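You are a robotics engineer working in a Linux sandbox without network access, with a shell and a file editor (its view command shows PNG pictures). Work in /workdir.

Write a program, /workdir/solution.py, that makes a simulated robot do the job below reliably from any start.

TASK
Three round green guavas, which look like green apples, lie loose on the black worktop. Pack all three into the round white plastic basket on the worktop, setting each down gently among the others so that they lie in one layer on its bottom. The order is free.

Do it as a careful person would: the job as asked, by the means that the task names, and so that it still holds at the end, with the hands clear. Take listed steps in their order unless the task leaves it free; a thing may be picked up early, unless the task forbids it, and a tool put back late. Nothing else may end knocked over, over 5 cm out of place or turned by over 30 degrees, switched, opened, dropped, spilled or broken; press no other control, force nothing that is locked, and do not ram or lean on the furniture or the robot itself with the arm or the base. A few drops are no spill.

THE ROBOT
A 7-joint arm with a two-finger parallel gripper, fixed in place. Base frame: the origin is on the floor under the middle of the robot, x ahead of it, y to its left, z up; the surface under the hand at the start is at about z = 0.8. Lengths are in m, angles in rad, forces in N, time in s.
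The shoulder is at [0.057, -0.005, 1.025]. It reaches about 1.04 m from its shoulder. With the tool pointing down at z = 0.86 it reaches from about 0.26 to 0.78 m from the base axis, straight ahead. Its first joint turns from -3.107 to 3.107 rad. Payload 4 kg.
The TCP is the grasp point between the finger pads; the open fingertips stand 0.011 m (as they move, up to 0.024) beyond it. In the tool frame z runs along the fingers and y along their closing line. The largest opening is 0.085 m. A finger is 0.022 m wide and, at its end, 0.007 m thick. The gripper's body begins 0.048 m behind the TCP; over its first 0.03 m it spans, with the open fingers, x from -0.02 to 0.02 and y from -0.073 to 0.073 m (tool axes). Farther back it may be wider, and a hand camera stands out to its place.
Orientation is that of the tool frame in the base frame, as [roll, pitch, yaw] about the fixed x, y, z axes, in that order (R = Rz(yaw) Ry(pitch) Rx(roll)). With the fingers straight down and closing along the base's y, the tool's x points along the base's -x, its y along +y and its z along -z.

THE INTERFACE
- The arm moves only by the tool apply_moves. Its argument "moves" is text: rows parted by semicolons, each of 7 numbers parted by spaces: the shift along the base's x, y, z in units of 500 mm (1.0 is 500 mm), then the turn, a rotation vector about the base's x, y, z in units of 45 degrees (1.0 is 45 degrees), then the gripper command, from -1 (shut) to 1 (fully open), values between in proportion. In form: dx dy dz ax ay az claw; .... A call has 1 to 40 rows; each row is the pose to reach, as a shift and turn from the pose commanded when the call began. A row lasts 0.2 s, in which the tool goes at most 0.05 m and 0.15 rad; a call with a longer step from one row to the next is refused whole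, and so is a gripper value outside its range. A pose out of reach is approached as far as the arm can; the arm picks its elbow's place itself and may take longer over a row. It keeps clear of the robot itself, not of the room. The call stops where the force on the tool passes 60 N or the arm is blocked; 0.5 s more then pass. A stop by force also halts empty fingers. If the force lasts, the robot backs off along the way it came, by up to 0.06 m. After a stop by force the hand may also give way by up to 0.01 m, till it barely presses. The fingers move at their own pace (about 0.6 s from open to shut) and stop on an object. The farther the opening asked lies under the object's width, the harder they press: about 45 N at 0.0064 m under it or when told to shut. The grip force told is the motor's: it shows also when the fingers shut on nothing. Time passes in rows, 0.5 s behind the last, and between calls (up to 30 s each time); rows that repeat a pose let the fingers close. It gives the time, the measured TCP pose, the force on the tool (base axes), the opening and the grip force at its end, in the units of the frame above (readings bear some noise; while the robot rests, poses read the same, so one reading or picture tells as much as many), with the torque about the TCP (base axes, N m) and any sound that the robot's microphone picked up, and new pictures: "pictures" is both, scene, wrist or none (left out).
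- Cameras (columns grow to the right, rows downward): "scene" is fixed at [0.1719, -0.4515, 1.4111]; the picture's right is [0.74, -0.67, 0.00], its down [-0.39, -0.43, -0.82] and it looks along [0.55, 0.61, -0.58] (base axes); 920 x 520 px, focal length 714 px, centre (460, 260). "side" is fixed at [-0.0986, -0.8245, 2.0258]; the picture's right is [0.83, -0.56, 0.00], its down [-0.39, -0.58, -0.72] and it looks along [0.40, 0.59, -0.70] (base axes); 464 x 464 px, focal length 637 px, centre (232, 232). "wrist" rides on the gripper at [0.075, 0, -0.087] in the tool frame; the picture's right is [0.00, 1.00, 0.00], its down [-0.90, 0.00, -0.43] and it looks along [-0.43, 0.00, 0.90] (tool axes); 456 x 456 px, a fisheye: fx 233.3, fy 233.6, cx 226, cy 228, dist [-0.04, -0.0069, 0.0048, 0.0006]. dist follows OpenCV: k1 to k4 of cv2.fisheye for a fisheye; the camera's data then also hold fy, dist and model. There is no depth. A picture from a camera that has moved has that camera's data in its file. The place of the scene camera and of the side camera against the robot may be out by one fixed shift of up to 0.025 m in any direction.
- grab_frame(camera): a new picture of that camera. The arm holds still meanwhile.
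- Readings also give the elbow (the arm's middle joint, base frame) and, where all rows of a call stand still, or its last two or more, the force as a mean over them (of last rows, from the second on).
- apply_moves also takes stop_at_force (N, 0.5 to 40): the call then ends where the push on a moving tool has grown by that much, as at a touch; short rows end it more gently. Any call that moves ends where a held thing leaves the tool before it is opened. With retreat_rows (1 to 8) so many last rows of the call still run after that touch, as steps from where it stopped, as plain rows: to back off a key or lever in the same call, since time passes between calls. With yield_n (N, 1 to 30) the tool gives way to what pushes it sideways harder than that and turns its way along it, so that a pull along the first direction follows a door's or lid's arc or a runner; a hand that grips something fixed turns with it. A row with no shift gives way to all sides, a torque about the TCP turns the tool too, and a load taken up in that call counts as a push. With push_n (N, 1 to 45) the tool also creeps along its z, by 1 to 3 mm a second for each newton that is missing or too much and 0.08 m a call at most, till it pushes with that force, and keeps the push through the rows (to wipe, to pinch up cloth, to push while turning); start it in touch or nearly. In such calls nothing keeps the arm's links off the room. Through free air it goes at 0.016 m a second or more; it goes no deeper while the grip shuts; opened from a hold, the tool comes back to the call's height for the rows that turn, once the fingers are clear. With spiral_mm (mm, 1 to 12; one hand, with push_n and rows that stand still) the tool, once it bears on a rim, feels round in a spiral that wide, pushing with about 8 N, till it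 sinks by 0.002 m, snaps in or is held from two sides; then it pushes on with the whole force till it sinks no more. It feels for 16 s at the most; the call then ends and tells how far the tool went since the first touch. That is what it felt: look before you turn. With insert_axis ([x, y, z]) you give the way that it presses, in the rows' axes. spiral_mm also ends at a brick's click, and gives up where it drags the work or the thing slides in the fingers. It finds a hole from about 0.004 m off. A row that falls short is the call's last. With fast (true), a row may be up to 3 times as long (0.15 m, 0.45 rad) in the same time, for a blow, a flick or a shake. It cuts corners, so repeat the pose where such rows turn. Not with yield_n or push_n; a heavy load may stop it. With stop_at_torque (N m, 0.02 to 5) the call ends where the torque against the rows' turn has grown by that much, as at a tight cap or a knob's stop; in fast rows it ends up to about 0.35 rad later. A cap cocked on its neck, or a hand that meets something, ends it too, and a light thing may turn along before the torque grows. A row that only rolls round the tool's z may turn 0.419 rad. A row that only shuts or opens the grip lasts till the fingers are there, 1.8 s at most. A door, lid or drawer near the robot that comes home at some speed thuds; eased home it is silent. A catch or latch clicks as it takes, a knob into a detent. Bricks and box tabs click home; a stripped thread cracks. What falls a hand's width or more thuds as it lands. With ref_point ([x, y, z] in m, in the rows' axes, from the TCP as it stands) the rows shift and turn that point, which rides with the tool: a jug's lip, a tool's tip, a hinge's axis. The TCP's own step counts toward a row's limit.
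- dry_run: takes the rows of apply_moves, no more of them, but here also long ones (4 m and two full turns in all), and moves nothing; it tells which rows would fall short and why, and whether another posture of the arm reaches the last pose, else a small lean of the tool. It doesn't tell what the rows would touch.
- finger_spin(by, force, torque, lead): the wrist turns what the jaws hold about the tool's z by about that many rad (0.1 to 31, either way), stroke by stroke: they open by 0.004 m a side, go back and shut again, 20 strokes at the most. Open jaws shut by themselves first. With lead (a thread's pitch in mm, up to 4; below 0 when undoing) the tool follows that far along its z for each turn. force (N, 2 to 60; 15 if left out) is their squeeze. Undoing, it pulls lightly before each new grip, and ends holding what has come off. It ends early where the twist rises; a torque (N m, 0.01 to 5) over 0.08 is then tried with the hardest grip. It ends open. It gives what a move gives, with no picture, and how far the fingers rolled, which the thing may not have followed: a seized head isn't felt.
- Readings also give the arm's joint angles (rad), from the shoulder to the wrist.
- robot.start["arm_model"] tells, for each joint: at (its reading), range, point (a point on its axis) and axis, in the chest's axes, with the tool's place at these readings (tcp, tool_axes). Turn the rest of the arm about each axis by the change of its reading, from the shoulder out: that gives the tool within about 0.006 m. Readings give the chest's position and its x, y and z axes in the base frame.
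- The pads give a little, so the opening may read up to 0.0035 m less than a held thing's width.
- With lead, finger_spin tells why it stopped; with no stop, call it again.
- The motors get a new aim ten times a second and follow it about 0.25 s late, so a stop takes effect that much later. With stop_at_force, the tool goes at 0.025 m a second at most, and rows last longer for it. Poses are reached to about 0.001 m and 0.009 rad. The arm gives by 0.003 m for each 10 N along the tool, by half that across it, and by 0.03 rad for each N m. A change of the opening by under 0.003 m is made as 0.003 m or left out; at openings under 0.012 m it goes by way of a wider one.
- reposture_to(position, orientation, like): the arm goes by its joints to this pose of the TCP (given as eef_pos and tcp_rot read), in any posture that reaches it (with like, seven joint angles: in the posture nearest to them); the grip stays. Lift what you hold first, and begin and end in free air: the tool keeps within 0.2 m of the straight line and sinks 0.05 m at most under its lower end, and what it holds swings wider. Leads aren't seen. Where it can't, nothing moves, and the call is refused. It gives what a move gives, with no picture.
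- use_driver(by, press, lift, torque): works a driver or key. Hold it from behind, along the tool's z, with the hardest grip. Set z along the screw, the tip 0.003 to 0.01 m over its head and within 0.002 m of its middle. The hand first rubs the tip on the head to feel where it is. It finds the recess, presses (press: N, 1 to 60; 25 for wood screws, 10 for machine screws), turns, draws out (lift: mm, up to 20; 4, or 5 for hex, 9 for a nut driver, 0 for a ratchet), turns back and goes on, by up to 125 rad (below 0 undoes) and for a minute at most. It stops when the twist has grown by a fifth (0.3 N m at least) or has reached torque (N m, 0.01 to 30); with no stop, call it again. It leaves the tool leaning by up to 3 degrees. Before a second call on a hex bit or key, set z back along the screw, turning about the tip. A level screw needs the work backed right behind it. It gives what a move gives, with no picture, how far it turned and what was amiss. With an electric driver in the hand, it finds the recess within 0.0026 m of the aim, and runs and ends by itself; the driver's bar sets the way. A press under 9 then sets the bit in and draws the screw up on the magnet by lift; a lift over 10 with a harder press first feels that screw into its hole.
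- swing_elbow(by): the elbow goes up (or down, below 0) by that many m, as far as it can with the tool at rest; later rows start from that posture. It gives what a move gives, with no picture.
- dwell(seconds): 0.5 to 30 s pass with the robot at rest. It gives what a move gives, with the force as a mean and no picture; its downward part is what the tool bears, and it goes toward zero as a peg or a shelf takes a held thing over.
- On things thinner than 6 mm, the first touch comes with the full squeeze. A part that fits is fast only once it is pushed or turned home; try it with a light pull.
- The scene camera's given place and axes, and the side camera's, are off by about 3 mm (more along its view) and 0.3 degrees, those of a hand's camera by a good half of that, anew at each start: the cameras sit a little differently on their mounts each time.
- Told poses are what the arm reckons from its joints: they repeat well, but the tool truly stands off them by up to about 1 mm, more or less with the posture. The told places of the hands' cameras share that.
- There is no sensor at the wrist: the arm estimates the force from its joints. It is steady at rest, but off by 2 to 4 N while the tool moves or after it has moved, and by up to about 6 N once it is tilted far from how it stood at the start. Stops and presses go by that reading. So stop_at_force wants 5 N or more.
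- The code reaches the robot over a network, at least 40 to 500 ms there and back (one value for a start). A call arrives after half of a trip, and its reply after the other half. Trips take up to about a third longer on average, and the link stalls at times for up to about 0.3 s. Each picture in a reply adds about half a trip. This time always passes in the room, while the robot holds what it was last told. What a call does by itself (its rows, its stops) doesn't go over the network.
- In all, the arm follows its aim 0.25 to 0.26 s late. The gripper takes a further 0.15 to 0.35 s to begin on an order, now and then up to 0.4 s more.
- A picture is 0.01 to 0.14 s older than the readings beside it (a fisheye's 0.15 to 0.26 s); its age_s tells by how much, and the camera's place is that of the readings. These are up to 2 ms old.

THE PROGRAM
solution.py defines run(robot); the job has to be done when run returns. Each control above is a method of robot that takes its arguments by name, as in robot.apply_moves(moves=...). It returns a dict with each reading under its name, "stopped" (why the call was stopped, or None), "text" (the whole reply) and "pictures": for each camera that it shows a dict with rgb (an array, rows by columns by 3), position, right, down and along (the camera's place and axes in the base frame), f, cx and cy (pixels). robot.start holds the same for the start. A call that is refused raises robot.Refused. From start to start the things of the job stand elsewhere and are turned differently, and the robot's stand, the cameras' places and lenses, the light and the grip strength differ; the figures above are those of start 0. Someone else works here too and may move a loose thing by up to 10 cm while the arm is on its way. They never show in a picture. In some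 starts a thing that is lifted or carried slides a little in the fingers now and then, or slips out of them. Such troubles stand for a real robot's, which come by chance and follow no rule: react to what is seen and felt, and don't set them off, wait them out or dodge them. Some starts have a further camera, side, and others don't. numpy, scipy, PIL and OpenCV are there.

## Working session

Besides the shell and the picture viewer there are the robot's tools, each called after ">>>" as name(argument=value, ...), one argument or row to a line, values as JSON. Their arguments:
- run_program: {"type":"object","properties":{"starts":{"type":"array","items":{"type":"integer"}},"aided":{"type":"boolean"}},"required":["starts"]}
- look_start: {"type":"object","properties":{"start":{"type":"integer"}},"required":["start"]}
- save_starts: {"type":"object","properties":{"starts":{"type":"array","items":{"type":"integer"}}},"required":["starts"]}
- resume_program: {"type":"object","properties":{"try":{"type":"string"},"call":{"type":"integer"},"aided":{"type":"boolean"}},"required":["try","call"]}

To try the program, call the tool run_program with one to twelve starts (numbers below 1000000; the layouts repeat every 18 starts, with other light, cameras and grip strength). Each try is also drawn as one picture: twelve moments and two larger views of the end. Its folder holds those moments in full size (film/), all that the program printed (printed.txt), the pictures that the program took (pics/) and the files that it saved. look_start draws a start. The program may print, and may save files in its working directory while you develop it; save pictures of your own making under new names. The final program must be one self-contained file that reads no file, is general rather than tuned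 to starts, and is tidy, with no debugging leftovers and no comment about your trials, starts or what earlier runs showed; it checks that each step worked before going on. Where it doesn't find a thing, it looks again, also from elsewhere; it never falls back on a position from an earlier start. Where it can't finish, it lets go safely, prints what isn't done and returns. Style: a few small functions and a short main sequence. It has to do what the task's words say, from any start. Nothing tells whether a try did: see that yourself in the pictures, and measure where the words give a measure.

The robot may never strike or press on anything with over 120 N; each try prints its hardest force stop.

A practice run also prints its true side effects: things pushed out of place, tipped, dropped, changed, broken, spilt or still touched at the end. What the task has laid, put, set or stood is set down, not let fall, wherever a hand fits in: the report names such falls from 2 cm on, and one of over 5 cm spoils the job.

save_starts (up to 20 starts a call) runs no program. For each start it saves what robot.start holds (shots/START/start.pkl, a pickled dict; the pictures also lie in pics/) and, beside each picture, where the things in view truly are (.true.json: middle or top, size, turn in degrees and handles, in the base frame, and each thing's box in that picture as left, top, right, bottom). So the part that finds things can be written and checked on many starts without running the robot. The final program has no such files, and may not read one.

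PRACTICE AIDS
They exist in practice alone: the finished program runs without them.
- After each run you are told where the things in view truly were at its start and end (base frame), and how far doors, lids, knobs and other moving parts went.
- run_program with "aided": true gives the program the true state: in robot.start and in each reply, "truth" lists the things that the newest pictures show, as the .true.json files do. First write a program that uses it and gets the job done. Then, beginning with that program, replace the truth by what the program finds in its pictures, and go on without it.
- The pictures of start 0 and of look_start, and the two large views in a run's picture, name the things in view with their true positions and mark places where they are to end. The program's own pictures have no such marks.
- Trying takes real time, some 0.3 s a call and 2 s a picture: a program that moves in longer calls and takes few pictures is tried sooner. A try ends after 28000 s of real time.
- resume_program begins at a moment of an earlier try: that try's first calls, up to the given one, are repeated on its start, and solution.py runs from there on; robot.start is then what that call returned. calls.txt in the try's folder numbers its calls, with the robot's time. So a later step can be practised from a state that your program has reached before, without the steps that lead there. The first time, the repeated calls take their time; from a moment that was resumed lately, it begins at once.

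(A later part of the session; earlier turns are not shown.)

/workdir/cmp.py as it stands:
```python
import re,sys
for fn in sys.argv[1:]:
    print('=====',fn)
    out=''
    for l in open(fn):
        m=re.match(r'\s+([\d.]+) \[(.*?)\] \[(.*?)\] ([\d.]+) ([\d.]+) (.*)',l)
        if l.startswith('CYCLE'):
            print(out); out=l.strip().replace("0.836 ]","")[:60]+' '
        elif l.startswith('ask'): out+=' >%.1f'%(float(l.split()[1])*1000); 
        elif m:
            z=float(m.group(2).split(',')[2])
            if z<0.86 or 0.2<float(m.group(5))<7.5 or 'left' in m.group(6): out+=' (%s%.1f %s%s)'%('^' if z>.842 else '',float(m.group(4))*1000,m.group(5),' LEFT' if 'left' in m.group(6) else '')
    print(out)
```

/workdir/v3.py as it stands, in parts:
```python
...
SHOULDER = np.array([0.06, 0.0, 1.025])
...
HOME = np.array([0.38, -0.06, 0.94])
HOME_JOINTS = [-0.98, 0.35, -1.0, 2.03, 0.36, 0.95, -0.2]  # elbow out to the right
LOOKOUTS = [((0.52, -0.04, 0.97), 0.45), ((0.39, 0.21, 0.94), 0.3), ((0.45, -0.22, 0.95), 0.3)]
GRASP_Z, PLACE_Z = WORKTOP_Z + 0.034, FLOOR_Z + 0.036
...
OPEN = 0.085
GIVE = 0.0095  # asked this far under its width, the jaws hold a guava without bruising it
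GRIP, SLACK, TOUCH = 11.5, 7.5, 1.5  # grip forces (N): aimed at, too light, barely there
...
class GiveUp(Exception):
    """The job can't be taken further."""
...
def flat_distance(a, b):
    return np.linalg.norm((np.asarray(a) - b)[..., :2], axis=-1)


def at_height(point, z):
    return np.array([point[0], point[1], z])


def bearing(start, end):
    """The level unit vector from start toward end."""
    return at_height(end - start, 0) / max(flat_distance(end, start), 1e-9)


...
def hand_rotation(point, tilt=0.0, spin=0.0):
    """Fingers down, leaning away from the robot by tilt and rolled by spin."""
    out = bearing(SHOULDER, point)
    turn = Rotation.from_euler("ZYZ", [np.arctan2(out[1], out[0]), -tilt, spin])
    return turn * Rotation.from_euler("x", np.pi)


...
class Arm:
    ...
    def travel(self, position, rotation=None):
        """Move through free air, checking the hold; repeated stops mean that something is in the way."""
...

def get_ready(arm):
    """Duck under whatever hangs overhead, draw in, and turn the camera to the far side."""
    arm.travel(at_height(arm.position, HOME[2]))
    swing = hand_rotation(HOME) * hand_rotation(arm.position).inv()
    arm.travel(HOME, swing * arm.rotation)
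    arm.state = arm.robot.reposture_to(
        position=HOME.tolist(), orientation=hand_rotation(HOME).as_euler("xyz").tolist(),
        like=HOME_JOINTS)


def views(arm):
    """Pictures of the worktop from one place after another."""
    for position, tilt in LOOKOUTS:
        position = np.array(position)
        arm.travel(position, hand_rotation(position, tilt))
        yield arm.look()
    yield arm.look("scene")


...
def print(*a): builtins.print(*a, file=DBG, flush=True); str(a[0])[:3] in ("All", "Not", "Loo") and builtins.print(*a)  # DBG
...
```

View /workdir/t.png

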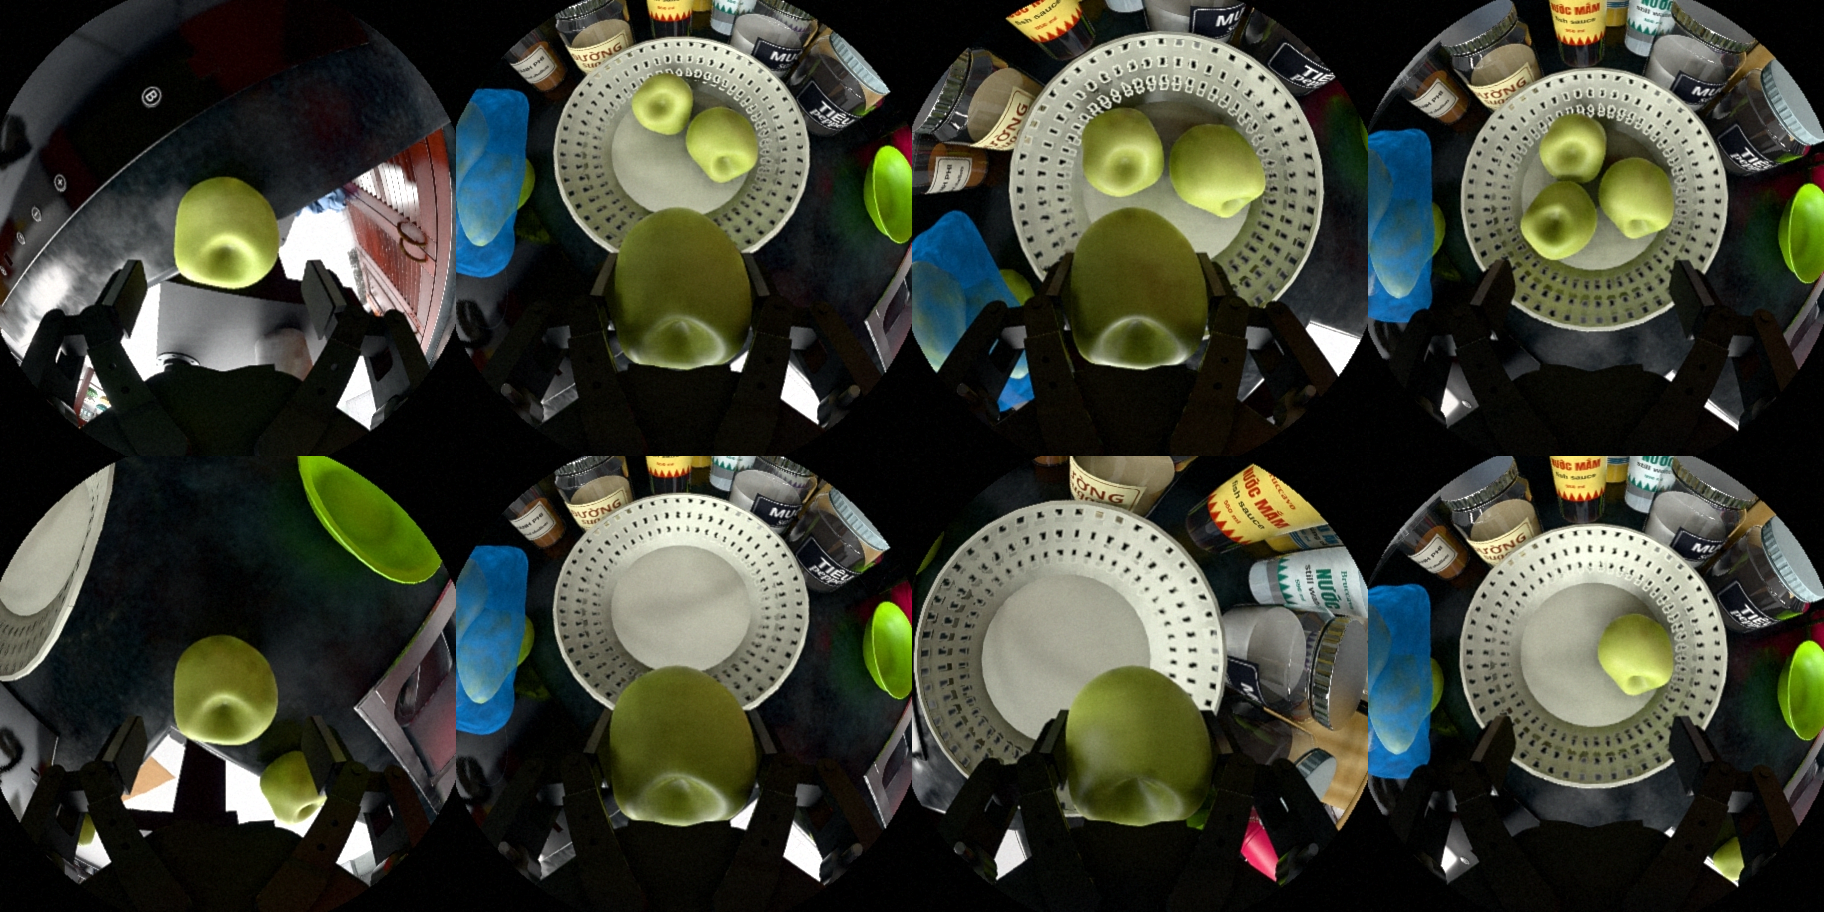

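```bash
cd /workdir && ls runs/*/dbg.txt | tr '\n' ' '; python cmp.py runs/010_*/dbg.txt runs/011_*/dbg.txt runs/012_*/dbg.txt | cut -c1-420; grep -A1 "^ask 0.0[56]" runs/014_start8/dbg.txt | cut -c1-120; grep -B1 "^ask 0.0[56]" runs/014_start8/dbg.txt | cut -c1-20
```

```text
runs/007_start0/dbg.txt runs/007_start3/dbg.txt runs/007_start7/dbg.txt runs/008_start0/dbg.txt runs/008_start7/dbg.txt runs/009_start0/dbg.txt runs/009_start21/dbg.txt runs/009_start22/dbg.txt runs/009_start3/dbg.txt runs/009_start7/dbg.txt runs/010_start0/dbg.txt runs/010_start21/dbg.txt runs/010_start22/dbg.txt runs/010_start3/dbg.txt runs/010_start7/dbg.txt runs/011_start0/dbg.txt runs/011_start21/dbg.txt runs/011_start22/dbg.txt runs/011_start23/dbg.txt runs/011_start3/dbg.txt runs/011_start7/dbg.txt runs/012_start0/dbg.txt runs/013_start0/dbg.txt runs/013_start21/dbg.txt runs/013_start22/dbg.txt runs/013_start23/dbg.txt runs/013_start3/dbg.txt runs/013_start7/dbg.txt runs/014_start1/dbg.txt runs/014_start10/dbg.txt runs/014_start23/dbg.txt runs/014_start4/dbg.txt runs/014_start5/dbg.txt runs/014_start6/dbg.txt runs/014_start8/dbg.txt runs/014_start9/dbg.txt runs/015_start4/dbg.txt ===== runs/010_start0/dbg.txt
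 (85.3 0.1)
CYCLE 0 d 0.017  >74.7 (75.2 0.1) >59.7 (62.4 17.2) (^62.4 14.2) (^62.4 13.9) (62.4 14.4) (85.3 0.1)
CYCLE 1 d 0.017  >59.7 (62.8 12.2) (^62.4 11.0) (62.4 12.0) (84.8 0.0)
CYCLE 2 d 0.017  >74.7 (74.8 0.0) >59.7 (62.4 14.2) (^62.0 13.8) (62.4 14.6) (85.3 0.0)
CYCLE 3 d 0.017  >59.7 (62.0 12.7) (^62.0 12.1) (62.0 12.3) (85.3 0.1) (85.3 0.1)
CYCLE 0 d 0.0125  >60.9 (63.3 11.1) (^61.2 4.4 LEFT) (^61.2 4.5) (61.2 5.3) (84.8 0.1)
CYCLE 1 d 0.0125  >71.4 (72.1 0.1) >60.9 (62.0 4.1) (^61.6 2.6 LEFT) (61.6 3.1) (85.3 0.0)
CYCLE 2 d 0.0125  >60.9 (61.2 0.2 LEFT) (^61.6 0.0) (61.2 0.0) (85.3 0.0)
CYCLE 3 d 0.0125  >71.4 (71.2 0.2) >60.9 (61.2 0.1) (^61.2 0.1) (61.2 0.0) (85.3 0.0) (85.3 0.1)
CYCLE 0 d 0.0145  >73.0 (73.2 0.0) >60.5 (64.0 16.8) (^63.6 16.2) (^63.6 15.6) (63.6 16.1) (84.8 0.0)
CYCLE 1 d 0.0145  >60.5 (64.0 15.9) (^64.0 15.2) (64.0 15.1) (85.3 0.1)
CYCLE 2 d 0.0145  >73.0 (73.2 0.1) >60.5 (63.6 17.0) (^63.6 16.3) (63.6 17.4) (85.3 0.0)
CYCLE 3 d 0.0145  >60.5 (63.6 15.8) (^63.6 15.3) (64.0 16.7) (85.3 0.1)
===== runs/010_start21/dbg.txt
 (85.1 0.1)
CYCLE 0 d 0.017  >72.8 (73.3 0.4) >57.8 (62.7 15.4) (^62.4 16.7) (^62.4 16.7) (62.4 17.8) (85.1 0.0)
CYCLE 1 d 0.017  >57.8 (62.4 15.6) (^62.4 15.1) (62.7 16.3) (85.1 0.0)
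CYCLE 2 d 0.017  >72.8 (73.3 0.1) >57.8 (62.4 15.5) (^62.4 15.1) (62.7 15.9) (85.1 0.1)
CYCLE 3 d 0.017  >57.8 (62.7 15.1) (^62.4 15.0) (62.7 16.2) (85.1 0.2) (85.1 0.1)
CYCLE 0 d 0.0125  >61.2 (65.3 15.1) (^65.3 14.4) (^65.3 13.9) (65.3 14.5) (85.1 0.1)
CYCLE 1 d 0.0125  >71.7 (72.3 0.0) >61.2 (65.6 14.8) (^65.6 13.7) (65.6 13.4) (85.1 0.0)
CYCLE 2 d 0.0125  >61.2 (65.6 14.9) (^65.6 15.1) (65.6 14.7) (84.8 0.1)
CYCLE 3 d 0.0125  >71.7 (72.0 0.1) >61.2 (65.9 14.4) (^65.6 14.4) (65.6 13.7) (85.1 0.1) (85.1 0.1)
CYCLE 0 d 0.0145  >72.4 (73.3 0.4) >59.9 (64.6 17.0) (^64.3 15.5) (^64.3 15.8) (64.6 15.9) (85.1 0.1)
CYCLE 1 d 0.0145  >59.9 (64.3 15.9) (^64.3 15.3) (64.3 15.2) (85.1 0.0)
CYCLE 2 d 0.0145  >72.4 (72.3 0.0) >59.9 (64.6 16.1) (^64.3 15.6) (64.6 16.5) (85.1 0.0)
CYCLE 3 d 0.0145  >59.9 (64.3 15.0) (^64.3 15.6) (64.6 17.6) (85.1 0.1)
===== runs/010_start22/dbg.txt
 (85.1 0.1)
CYCLE 0 d 0.0145  >73.1 (73.6 0.6) >60.6 (64.4 19.4) (^64.0 18.1) (^64.0 18.1) (64.0 17.6) (85.1 0.0)
CYCLE 1 d 0.0145  >60.6 (63.6 16.6) (^63.6 16.2) (63.6 16.5) (85.1 0.0)
CYCLE 2 d 0.0145  >73.1 (73.3 0.0) >60.6 (64.0 14.8) (^63.6 14.5) (64.0 14.7) (84.7 0.1)
CYCLE 3 d 0.0145  >60.6 (64.0 13.6) (^63.6 13.1) (64.0 14.8) (85.1 0.0) (85.1 0.1)
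CYCLE 0 d 0.017  >56.2 (59.6 20.5) (^59.6 15.9) (^59.6 16.9) (59.6 16.6) (85.1 0.0)
CYCLE 1 d 0.017  >71.2 (71.0 0.1) >56.2 (59.6 17.2) (^59.6 16.8) (59.9 18.9) (85.1 0.2)
CYCLE 2 d 0.017  >56.2 (59.6 17.2) (^59.6 16.8) (59.9 17.9) (85.1 0.0)
CYCLE 3 d 0.017  >71.2 (71.0 0.1) >56.2 (59.6 17.9) (^59.6 17.3) (59.9 18.8) (84.7 0.0) (84.7 0.0)
CYCLE 0 d 0.0125  >74.0 (74.0 0.0) >63.5 (65.9 9.1) (^65.1 10.7) (^65.1 10.3) (65.5 11.0) (85.1 0.1)
CYCLE 1 d 0.0125  >63.5 (65.5 10.6) (^65.5 10.2) (65.5 10.5) (85.1 0.1)
CYCLE 2 d 0.0125  >74.0 (74.0 0.1) >63.5 (65.5 9.3) (^65.5 8.6) (65.5 9.1) (85.1 0.2)
CYCLE 3 d 0.0125  >63.5 (65.5 10.7) (^65.1 10.1) (65.5 11.0) (84.7 0.1)
===== runs/010_start3/dbg.txt
 (85.2 0.1)
CYCLE 0 d 0.017  >74.5 (74.5 0.1 LEFT) >59.5 (^63.6 16.1) (^63.2 15.5) (^63.2 16.2) (^63.6 16.6) (^85.2 0.1)
CYCLE 1 d 0.017  >59.5 (^63.2 17.1) (^63.2 15.5) (^63.2 17.6) (^85.2 0.0)
CYCLE 2 d 0.017  >74.5 (^74.5 0.0) >59.5 (^62.7 16.7) (^62.7 16.5) (^63.2 17.3) (^85.2 0.0)
CYCLE 3 d 0.017  >59.5 (^62.7 16.6) (^62.7 17.1) (^63.2 18.2) (^85.2 0.0) (^85.2 0.3) (85.2 0.0)
CYCLE 0 d 0.0125  >63.4 (66.0 9.8) (^63.9 2.3 LEFT) (^63.9 3.0) (63.6 3.3) (85.2 0.1)
CYCLE 1 d 0.0125  >73.9 (74.5 0.1) >63.4 (63.9 2.0) (^63.6 1.5 LEFT) (63.9 3.0) (85.2 0.0)
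CYCLE 2 d 0.0125  >63.4 (63.9 2.3) (^63.6 1.1 LEFT) (63.6 2.0) (85.2 0.0)
CYCLE 3 d 0.0125  >73.9 (74.5 0.1) >63.4 (63.9 2.4) (^63.6 0.8 LEFT) (63.9 2.1) (84.8 0.0) (84.8 0.0)
CYCLE 0 d 0.0145  >75.5 (76.0 1.1) >63.0 (66.0 16.0) (^66.0 12.2) (^66.0 12.6) (66.5 12.6) (85.2 0.0)
CYCLE 1 d 0.0145  >63.0 (66.0 12.8) (^66.0 12.2) (66.5 12.9) (85.2 0.1)
CYCLE 2 d 0.0145  >75.5 (75.1 0.0) >63.0 (66.0 12.9) (^66.0 12.1) (66.5 13.6) (85.2 0.0)
CYCLE 3 d 0.0145  >63.0 (66.0 12.6) (^66.0 11.4) (66.5 14.0) (85.2 0.0)
===== runs/010_start7/dbg.txt
 (85.2 0.0)
CYCLE 0 d 0.0145  >72.3 (72.4 1.1) >59.8 (64.4 13.5) (^64.0 13.4) (^64.0 13.5) (64.0 13.2) (85.2 0.0)
CYCLE 1 d 0.0145  >59.8 (65.2 15.3) (^62.8 12.9) (63.2 13.6) (85.2 0.1)
CYCLE 2 d 0.0145  >72.3 (72.4 0.3) >59.8 (64.4 16.6) (^64.0 16.3) (64.4 17.1) (85.2 0.1)
CYCLE 3 d 0.0145  >59.8 (64.8 15.1) (^64.4 15.7) (64.8 15.8) (84.8 0.0) (84.8 0.1)
CYCLE 0 d 0.017  >59.3 (65.2 20.0) (^64.4 14.9) (^64.4 15.6) (64.8 16.1) (85.2 0.0)
CYCLE 1 d 0.017  >74.3 (74.4 0.1) >59.3 (64.4 18.9) (^64.4 15.6) (64.8 16.6) (85.2 0.0)
CYCLE 2 d 0.017  >59.3 (64.8 16.8) (^64.4 16.3) (64.8 16.8) (85.2 0.1)
CYCLE 3 d 0.017  >74.3 (74.4 0.0) >59.3 (64.8 16.2) (^64.4 15.7) (64.8 17.2) (85.2 0.1) (85.2 0.0)
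CYCLE 0 d 0.0125  >74.7 (75.2 0.5) >64.2 (67.6 13.4) (^67.6 11.4) (^67.6 11.4) (67.6 11.4) (85.2 0.0)
CYCLE 1 d 0.0125  >64.2 (67.6 11.4) (^67.6 11.1) (67.6 11.2) (84.8 0.1)
CYCLE 2 d 0.0125  >74.7 (74.8 0.1) >64.2 (67.6 11.0) (^67.6 11.2) (68.0 12.2) (84.8 0.0)
CYCLE 3 d 0.0125  >64.2 (68.0 11.1) (^67.6 10.8) (68.0 12.9) (85.2 0.0)
===== runs/011_start0/dbg.txt

CYCLE rel 160 w 76.6 tilt 19  (85.3 0.0) >76.6 (76.5 0.0 LEFT) >65.6 (68.4 14.4) (^68.4 14.0) (68.4 13.9) >85.0 (85.3 0.1)
CYCLE rel 70 w 75.1 tilt 20  (85.3 0.0) >75.1 (75.2 0.1) >64.1 (65.2 4.2) >58.6 (59.6 7.9) >55.4 (58.0 11.0) (^58.0 10.5) >52.2 (^54.5 14.2) (54.5 13.8) >85.0 (85.3 0.1)
CYCLE rel 20 w 65.6 tilt 20  (85.3 0.1) >65.6 (66.0 0.1) >54.6 (58.0 17.1) (^57.6 16.6) (57.6 16.1) >85.0 (85.3 0.0)
CYCLE rel 125 w 67.4 tilt 20  (85.3 0.0) >67.4 (67.7 1.0) >56.4 (59.2 16.3) (^59.2 13.2) (59.2 14.6) >85.0 (85.3 0.0)
===== runs/011_start21/dbg.txt

CYCLE rel 160 w 76.5 tilt 19  (85.1 0.1) >76.5 (76.8 0.4 LEFT) >65.5 (70.4 17.9) (^70.1 16.9) (70.1 17.2) >85.0 (85.1 0.0)
CYCLE rel 70 w 74.9 tilt 20  (85.1 0.0) >74.9 (75.2 0.1) >63.9 (65.6 3.9) >58.2 (62.1 12.2) (^62.1 11.7) (62.1 11.9) >85.0 (85.1 0.0)
CYCLE rel 20 w 70.9 tilt 20  (85.1 0.1) >70.9 (71.0 0.1) >59.9 (64.3 14.7) (^64.3 13.5) (64.3 14.7) >85.0 (85.1 0.1)
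CYCLE rel 125 w 72.1 tilt 20  (85.1 0.0) >72.1 (72.3 0.1) >61.1 (66.6 16.5) (^65.9 16.0) (65.9 16.1) >85.0 (85.1 0.1)
CYCLE rel 50 w 74.1 tilt 20  (85.1 0.2) >74.1 (74.2 0.1) >63.1 (64.3 2.9) >56.8 (60.8 14.5) (^60.5 14.1) (60.5 13.8) >85.0 (84.8 0.1)
CYCLE rel 95 w 72.8 tilt 20  (84.8 0.1) >72.8 (73.0 0.2) >61.8 (63.7 4.6) >56.5 (60.8 14.0) (^60.8 14.0) (60.8 14.6) >85.0 (85.1 0.0)
===== runs/011_start22/dbg.txt

CYCLE rel 50 w 75.8 tilt 19  (85.1 0.0) >75.8 (75.9 0.0) >64.8 (64.8 3.5) >58.8 (59.2 0.0 LEFT) (^59.6 0.0) (59.2 0.1) >85.0 (85.1 0.0)
CYCLE rel 95 w 71.2 tilt 19  (85.1 0.1) >71.2 (71.0 0.0) >60.2 (61.1 3.8) >54.5 (57.3 8.7) >51.3 (54.0 15.1) (^54.0 14.5) (54.0 14.8) >85.0 (85.1 0.0)
CYCLE rel 160 w 75.2 tilt 19  (85.1 0.1) >75.2 (75.5 0.8) >64.2 (67.0 11.5) (^67.0 10.6) >61.0 (^63.6 13.5) (63.6 12.5) >85.0 (85.1 0.1)
===== runs/011_start23/dbg.txt

CYCLE rel 160 w 76.1 tilt 10  (85.1 0.1) >76.1 (76.3 0.1) >65.1 (68.9 15.4) (^68.9 11.5) (69.3 11.5) >85.0 (85.1 0.1)
CYCLE rel 70 w 75.4 tilt 10  (85.1 0.0) >75.4 (75.2 0.1) >64.4 (66.0 3.8) >58.6 (62.0 12.9) (^62.0 10.3) >55.4 (^59.6 11.2) (59.6 11.3) >85.0 (85.1 0.0)
CYCLE rel 20 w 70.1 tilt 10  (85.1 0.0) >70.1 (70.0 0.1) >59.1 (62.0 8.5) >55.9 (60.5 12.2) (^60.1 12.4) (60.5 12.4) >85.0 (84.7 0.1)
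CYCLE rel 125 w 72.3 tilt 10  (84.7 0.0) >72.3 (72.8 0.0) >61.3 (65.1 12.8) (^65.1 12.1) (65.1 12.5) >85.0 (85.1 0.2)
CYCLE rel 50 w 71.0 tilt 10  (85.1 0.1) >71.0 (71.5 0.2) >60.0 (60.7 3.1) >53.9 (57.6 12.0) (^57.6 12.0) (57.6 12.7) >85.0 (85.1 0.0)
CYCLE rel 95 w 71.7 tilt 10  (85.1 0.1) >71.7 (72.4 0.1) >60.7 (62.7 5.8) >56.2 (60.7 12.8) (^60.7 11.7) (60.7 11.7) >85.0 (85.1 0.1)
===== runs/011_start3/dbg.txt

CYCLE rel 160 w 76.5 tilt 19  (85.2 0.1) >76.5 (76.3 3.0) >65.5 (69.2 15.3) (^69.2 15.3) (69.2 14.8) >85.0 (85.2 0.2)
CYCLE rel 70 w 75.9 tilt 20  (85.2 0.0) >75.9 (76.3 0.1) >64.9 (65.3 3.2) >58.7 (61.5 12.6) (^61.5 11.9) (61.5 11.7) >85.0 (85.2 0.1)
CYCLE rel 20 w 70.2 tilt 20  (84.8 0.1) >70.2 (70.0 0.0) >59.2 (62.7 16.6) (^62.7 15.6) (62.7 15.9) >85.0 (85.2 0.0)
CYCLE rel 125 w 71.7 tilt 20  (85.2 0.1) >71.7 (72.1 0.1) >60.7 (64.8 19.1) (^64.4 17.1) (64.4 17.8) >85.0 (85.2 0.1)
CYCLE rel 50 w 73.5 tilt 20  (85.2 0.0) >73.5 (74.5 0.2) >62.5 (63.6 4.2) >57.0 (59.7 12.3) (^59.2 11.7) (59.2 11.8) >85.0 (84.8 0.0)
CYCLE rel 95 w 71.9 tilt 20  (84.8 0.2) >71.9 (72.1 0.1) >60.9 (62.4 4.5) >55.6 (58.5 13.2) (^58.5 12.9) (58.5 12.9) >85.0 (84.8 0.2)
===== runs/011_start7/dbg.txt

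CYCLE rel 50 w 73.4 tilt 19  (85.2 0.0) >73.4 (73.2 0.0) >62.4 (64.0 4.8) >57.3 (61.2 15.3) (^61.2 15.0) (61.2 15.3) >85.0 (85.2 0.0)
CYCLE rel 95 w 72.9 tilt 19  (85.2 0.1) >72.9 (73.2 0.0) >61.9 (64.0 7.0) >58.1 (62.0 16.1) (^62.0 16.1) (62.0 16.0) >85.0 (85.2 0.2)
CYCLE rel 160 w 74.8 tilt 19  (85.2 0.2) >74.8 (75.6 3.3) >63.8 (69.6 24.2) (^68.8 16.1) (68.8 16.1) >85.0 (85.2 0.0)
CYCLE rel 70 w 72.6 tilt 20  (85.2 0.0) >72.6 (73.2 0.0) >61.6 (63.6 6.7) >57.7 (61.6 12.6) (^61.2 12.1) (61.2 12.9) >85.0 (84.8 0.0)
CYCLE rel 20 w 67.9 tilt 20  (84.8 0.1) >67.9 (68.0 0.4) >56.9 (61.6 13.9) (^62.0 14.7) (62.0 15.4) >85.0 (85.2 0.1)
CYCLE rel 125 w 69.6 tilt 20  (85.2 0.1) >69.6 (72.0 2.1 LEFT) >58.6 (64.0 20.3) (^64.4 16.2) (64.4 16.9) >85.0 (85.2 0.1)
===== runs/012_start0/dbg.txt

ask 0.06379543647081497
    50.5 [0.5605, -0.1481, 0.8355] [0.0, -1.5, 3.7] 0.0664 9.1  []
--
ask 0.05833613927575899
    106.7 [0.4362, -0.2123, 0.8346] [2.1, -0.5, 5.1] 0.0605 8.5  []
--
ask 0.06467924357253708
    163.4 [0.3006, 0.1589, 0.8346] [1.0, -2.0, 1.2] 0.0688 0.1 stopped in row 3: the held thing left the tool; the comma
ask 0.06467924357253708
    164.7 [0.3007, 0.159, 0.8347] [1.0, -1.5, 1.0] 0.0653 0.7  []
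ask 0.057929243572537086
    166.4 [0.3003, 0.1591, 0.8354] [0.4, -1.8, 3.4] 0.0608 12.4  []
    48.3 [0.5603, -0
ask 0.06379543647081
--
    104.1 [0.4359, -
ask 0.05833613927575
--
    161.6 [0.3009, 0
ask 0.06467924357253
    163.4 [0.3006, 0
ask 0.06467924357253
    164.7 [0.3007, 0
ask 0.05792924357253
```

```bash
cd /workdir && python - <<'E'
s=open('v3.py').read()
def rep(a,b):
    global s
    assert s.count(a)==1,(s.count(a),a)
    s=s.replace(a,b)
def between(a,b,new):
    global s
    i=s.index(a); j=s.index(b,i)
    s=s[:i]+new+s[j:]
rep("GIVE = 0.0095 ","GIVE = 0.0115 ")
rep("LOOKOUTS =","ELBOW_Z = 1.26  # a higher elbow brings the forearm up among the things that hang overhead\nLOOKOUTS =")
between("def get_ready","def views",'''def go_home(arm):
    """Duck under whatever hangs overhead, draw in, turn the camera to the far side, lower the elbow."""
    arm.travel(at_height(arm.position, HOME[2]))
    drawn_in = SHOULDER + flat_distance(HOME, SHOULDER) * bearing(SHOULDER, arm.position)
    arm.travel(at_height(drawn_in, HOME[2]))
    swing = hand_rotation(HOME) * hand_rotation(arm.position).inv()
    arm.travel(HOME, swing * arm.rotation)
    arm.state = arm.robot.reposture_to(
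        position=HOME.tolist(), orientation=hand_rotation(HOME).as_euler("xyz").tolist(),
        like=HOME_JOINTS)
    arm.state = arm.robot.swing_elbow(by=float(ELBOW_Z - arm.state["elbow"][2]))
    print("elbow", arm.state["elbow"], arm.state["joint angles"])  # DBG
    if arm.state["elbow"][2] > ELBOW_Z + 0.06 or arm.state["elbow"][1] > 0:
        raise GiveUp("the elbow couldn't be brought down on the right")


''')
rep("        get_ready(arm)\n","        go_home(arm)\n")
open('v3.py','w').write(s)
E
cp v3.py solution.py
```

```text
(no output)
```

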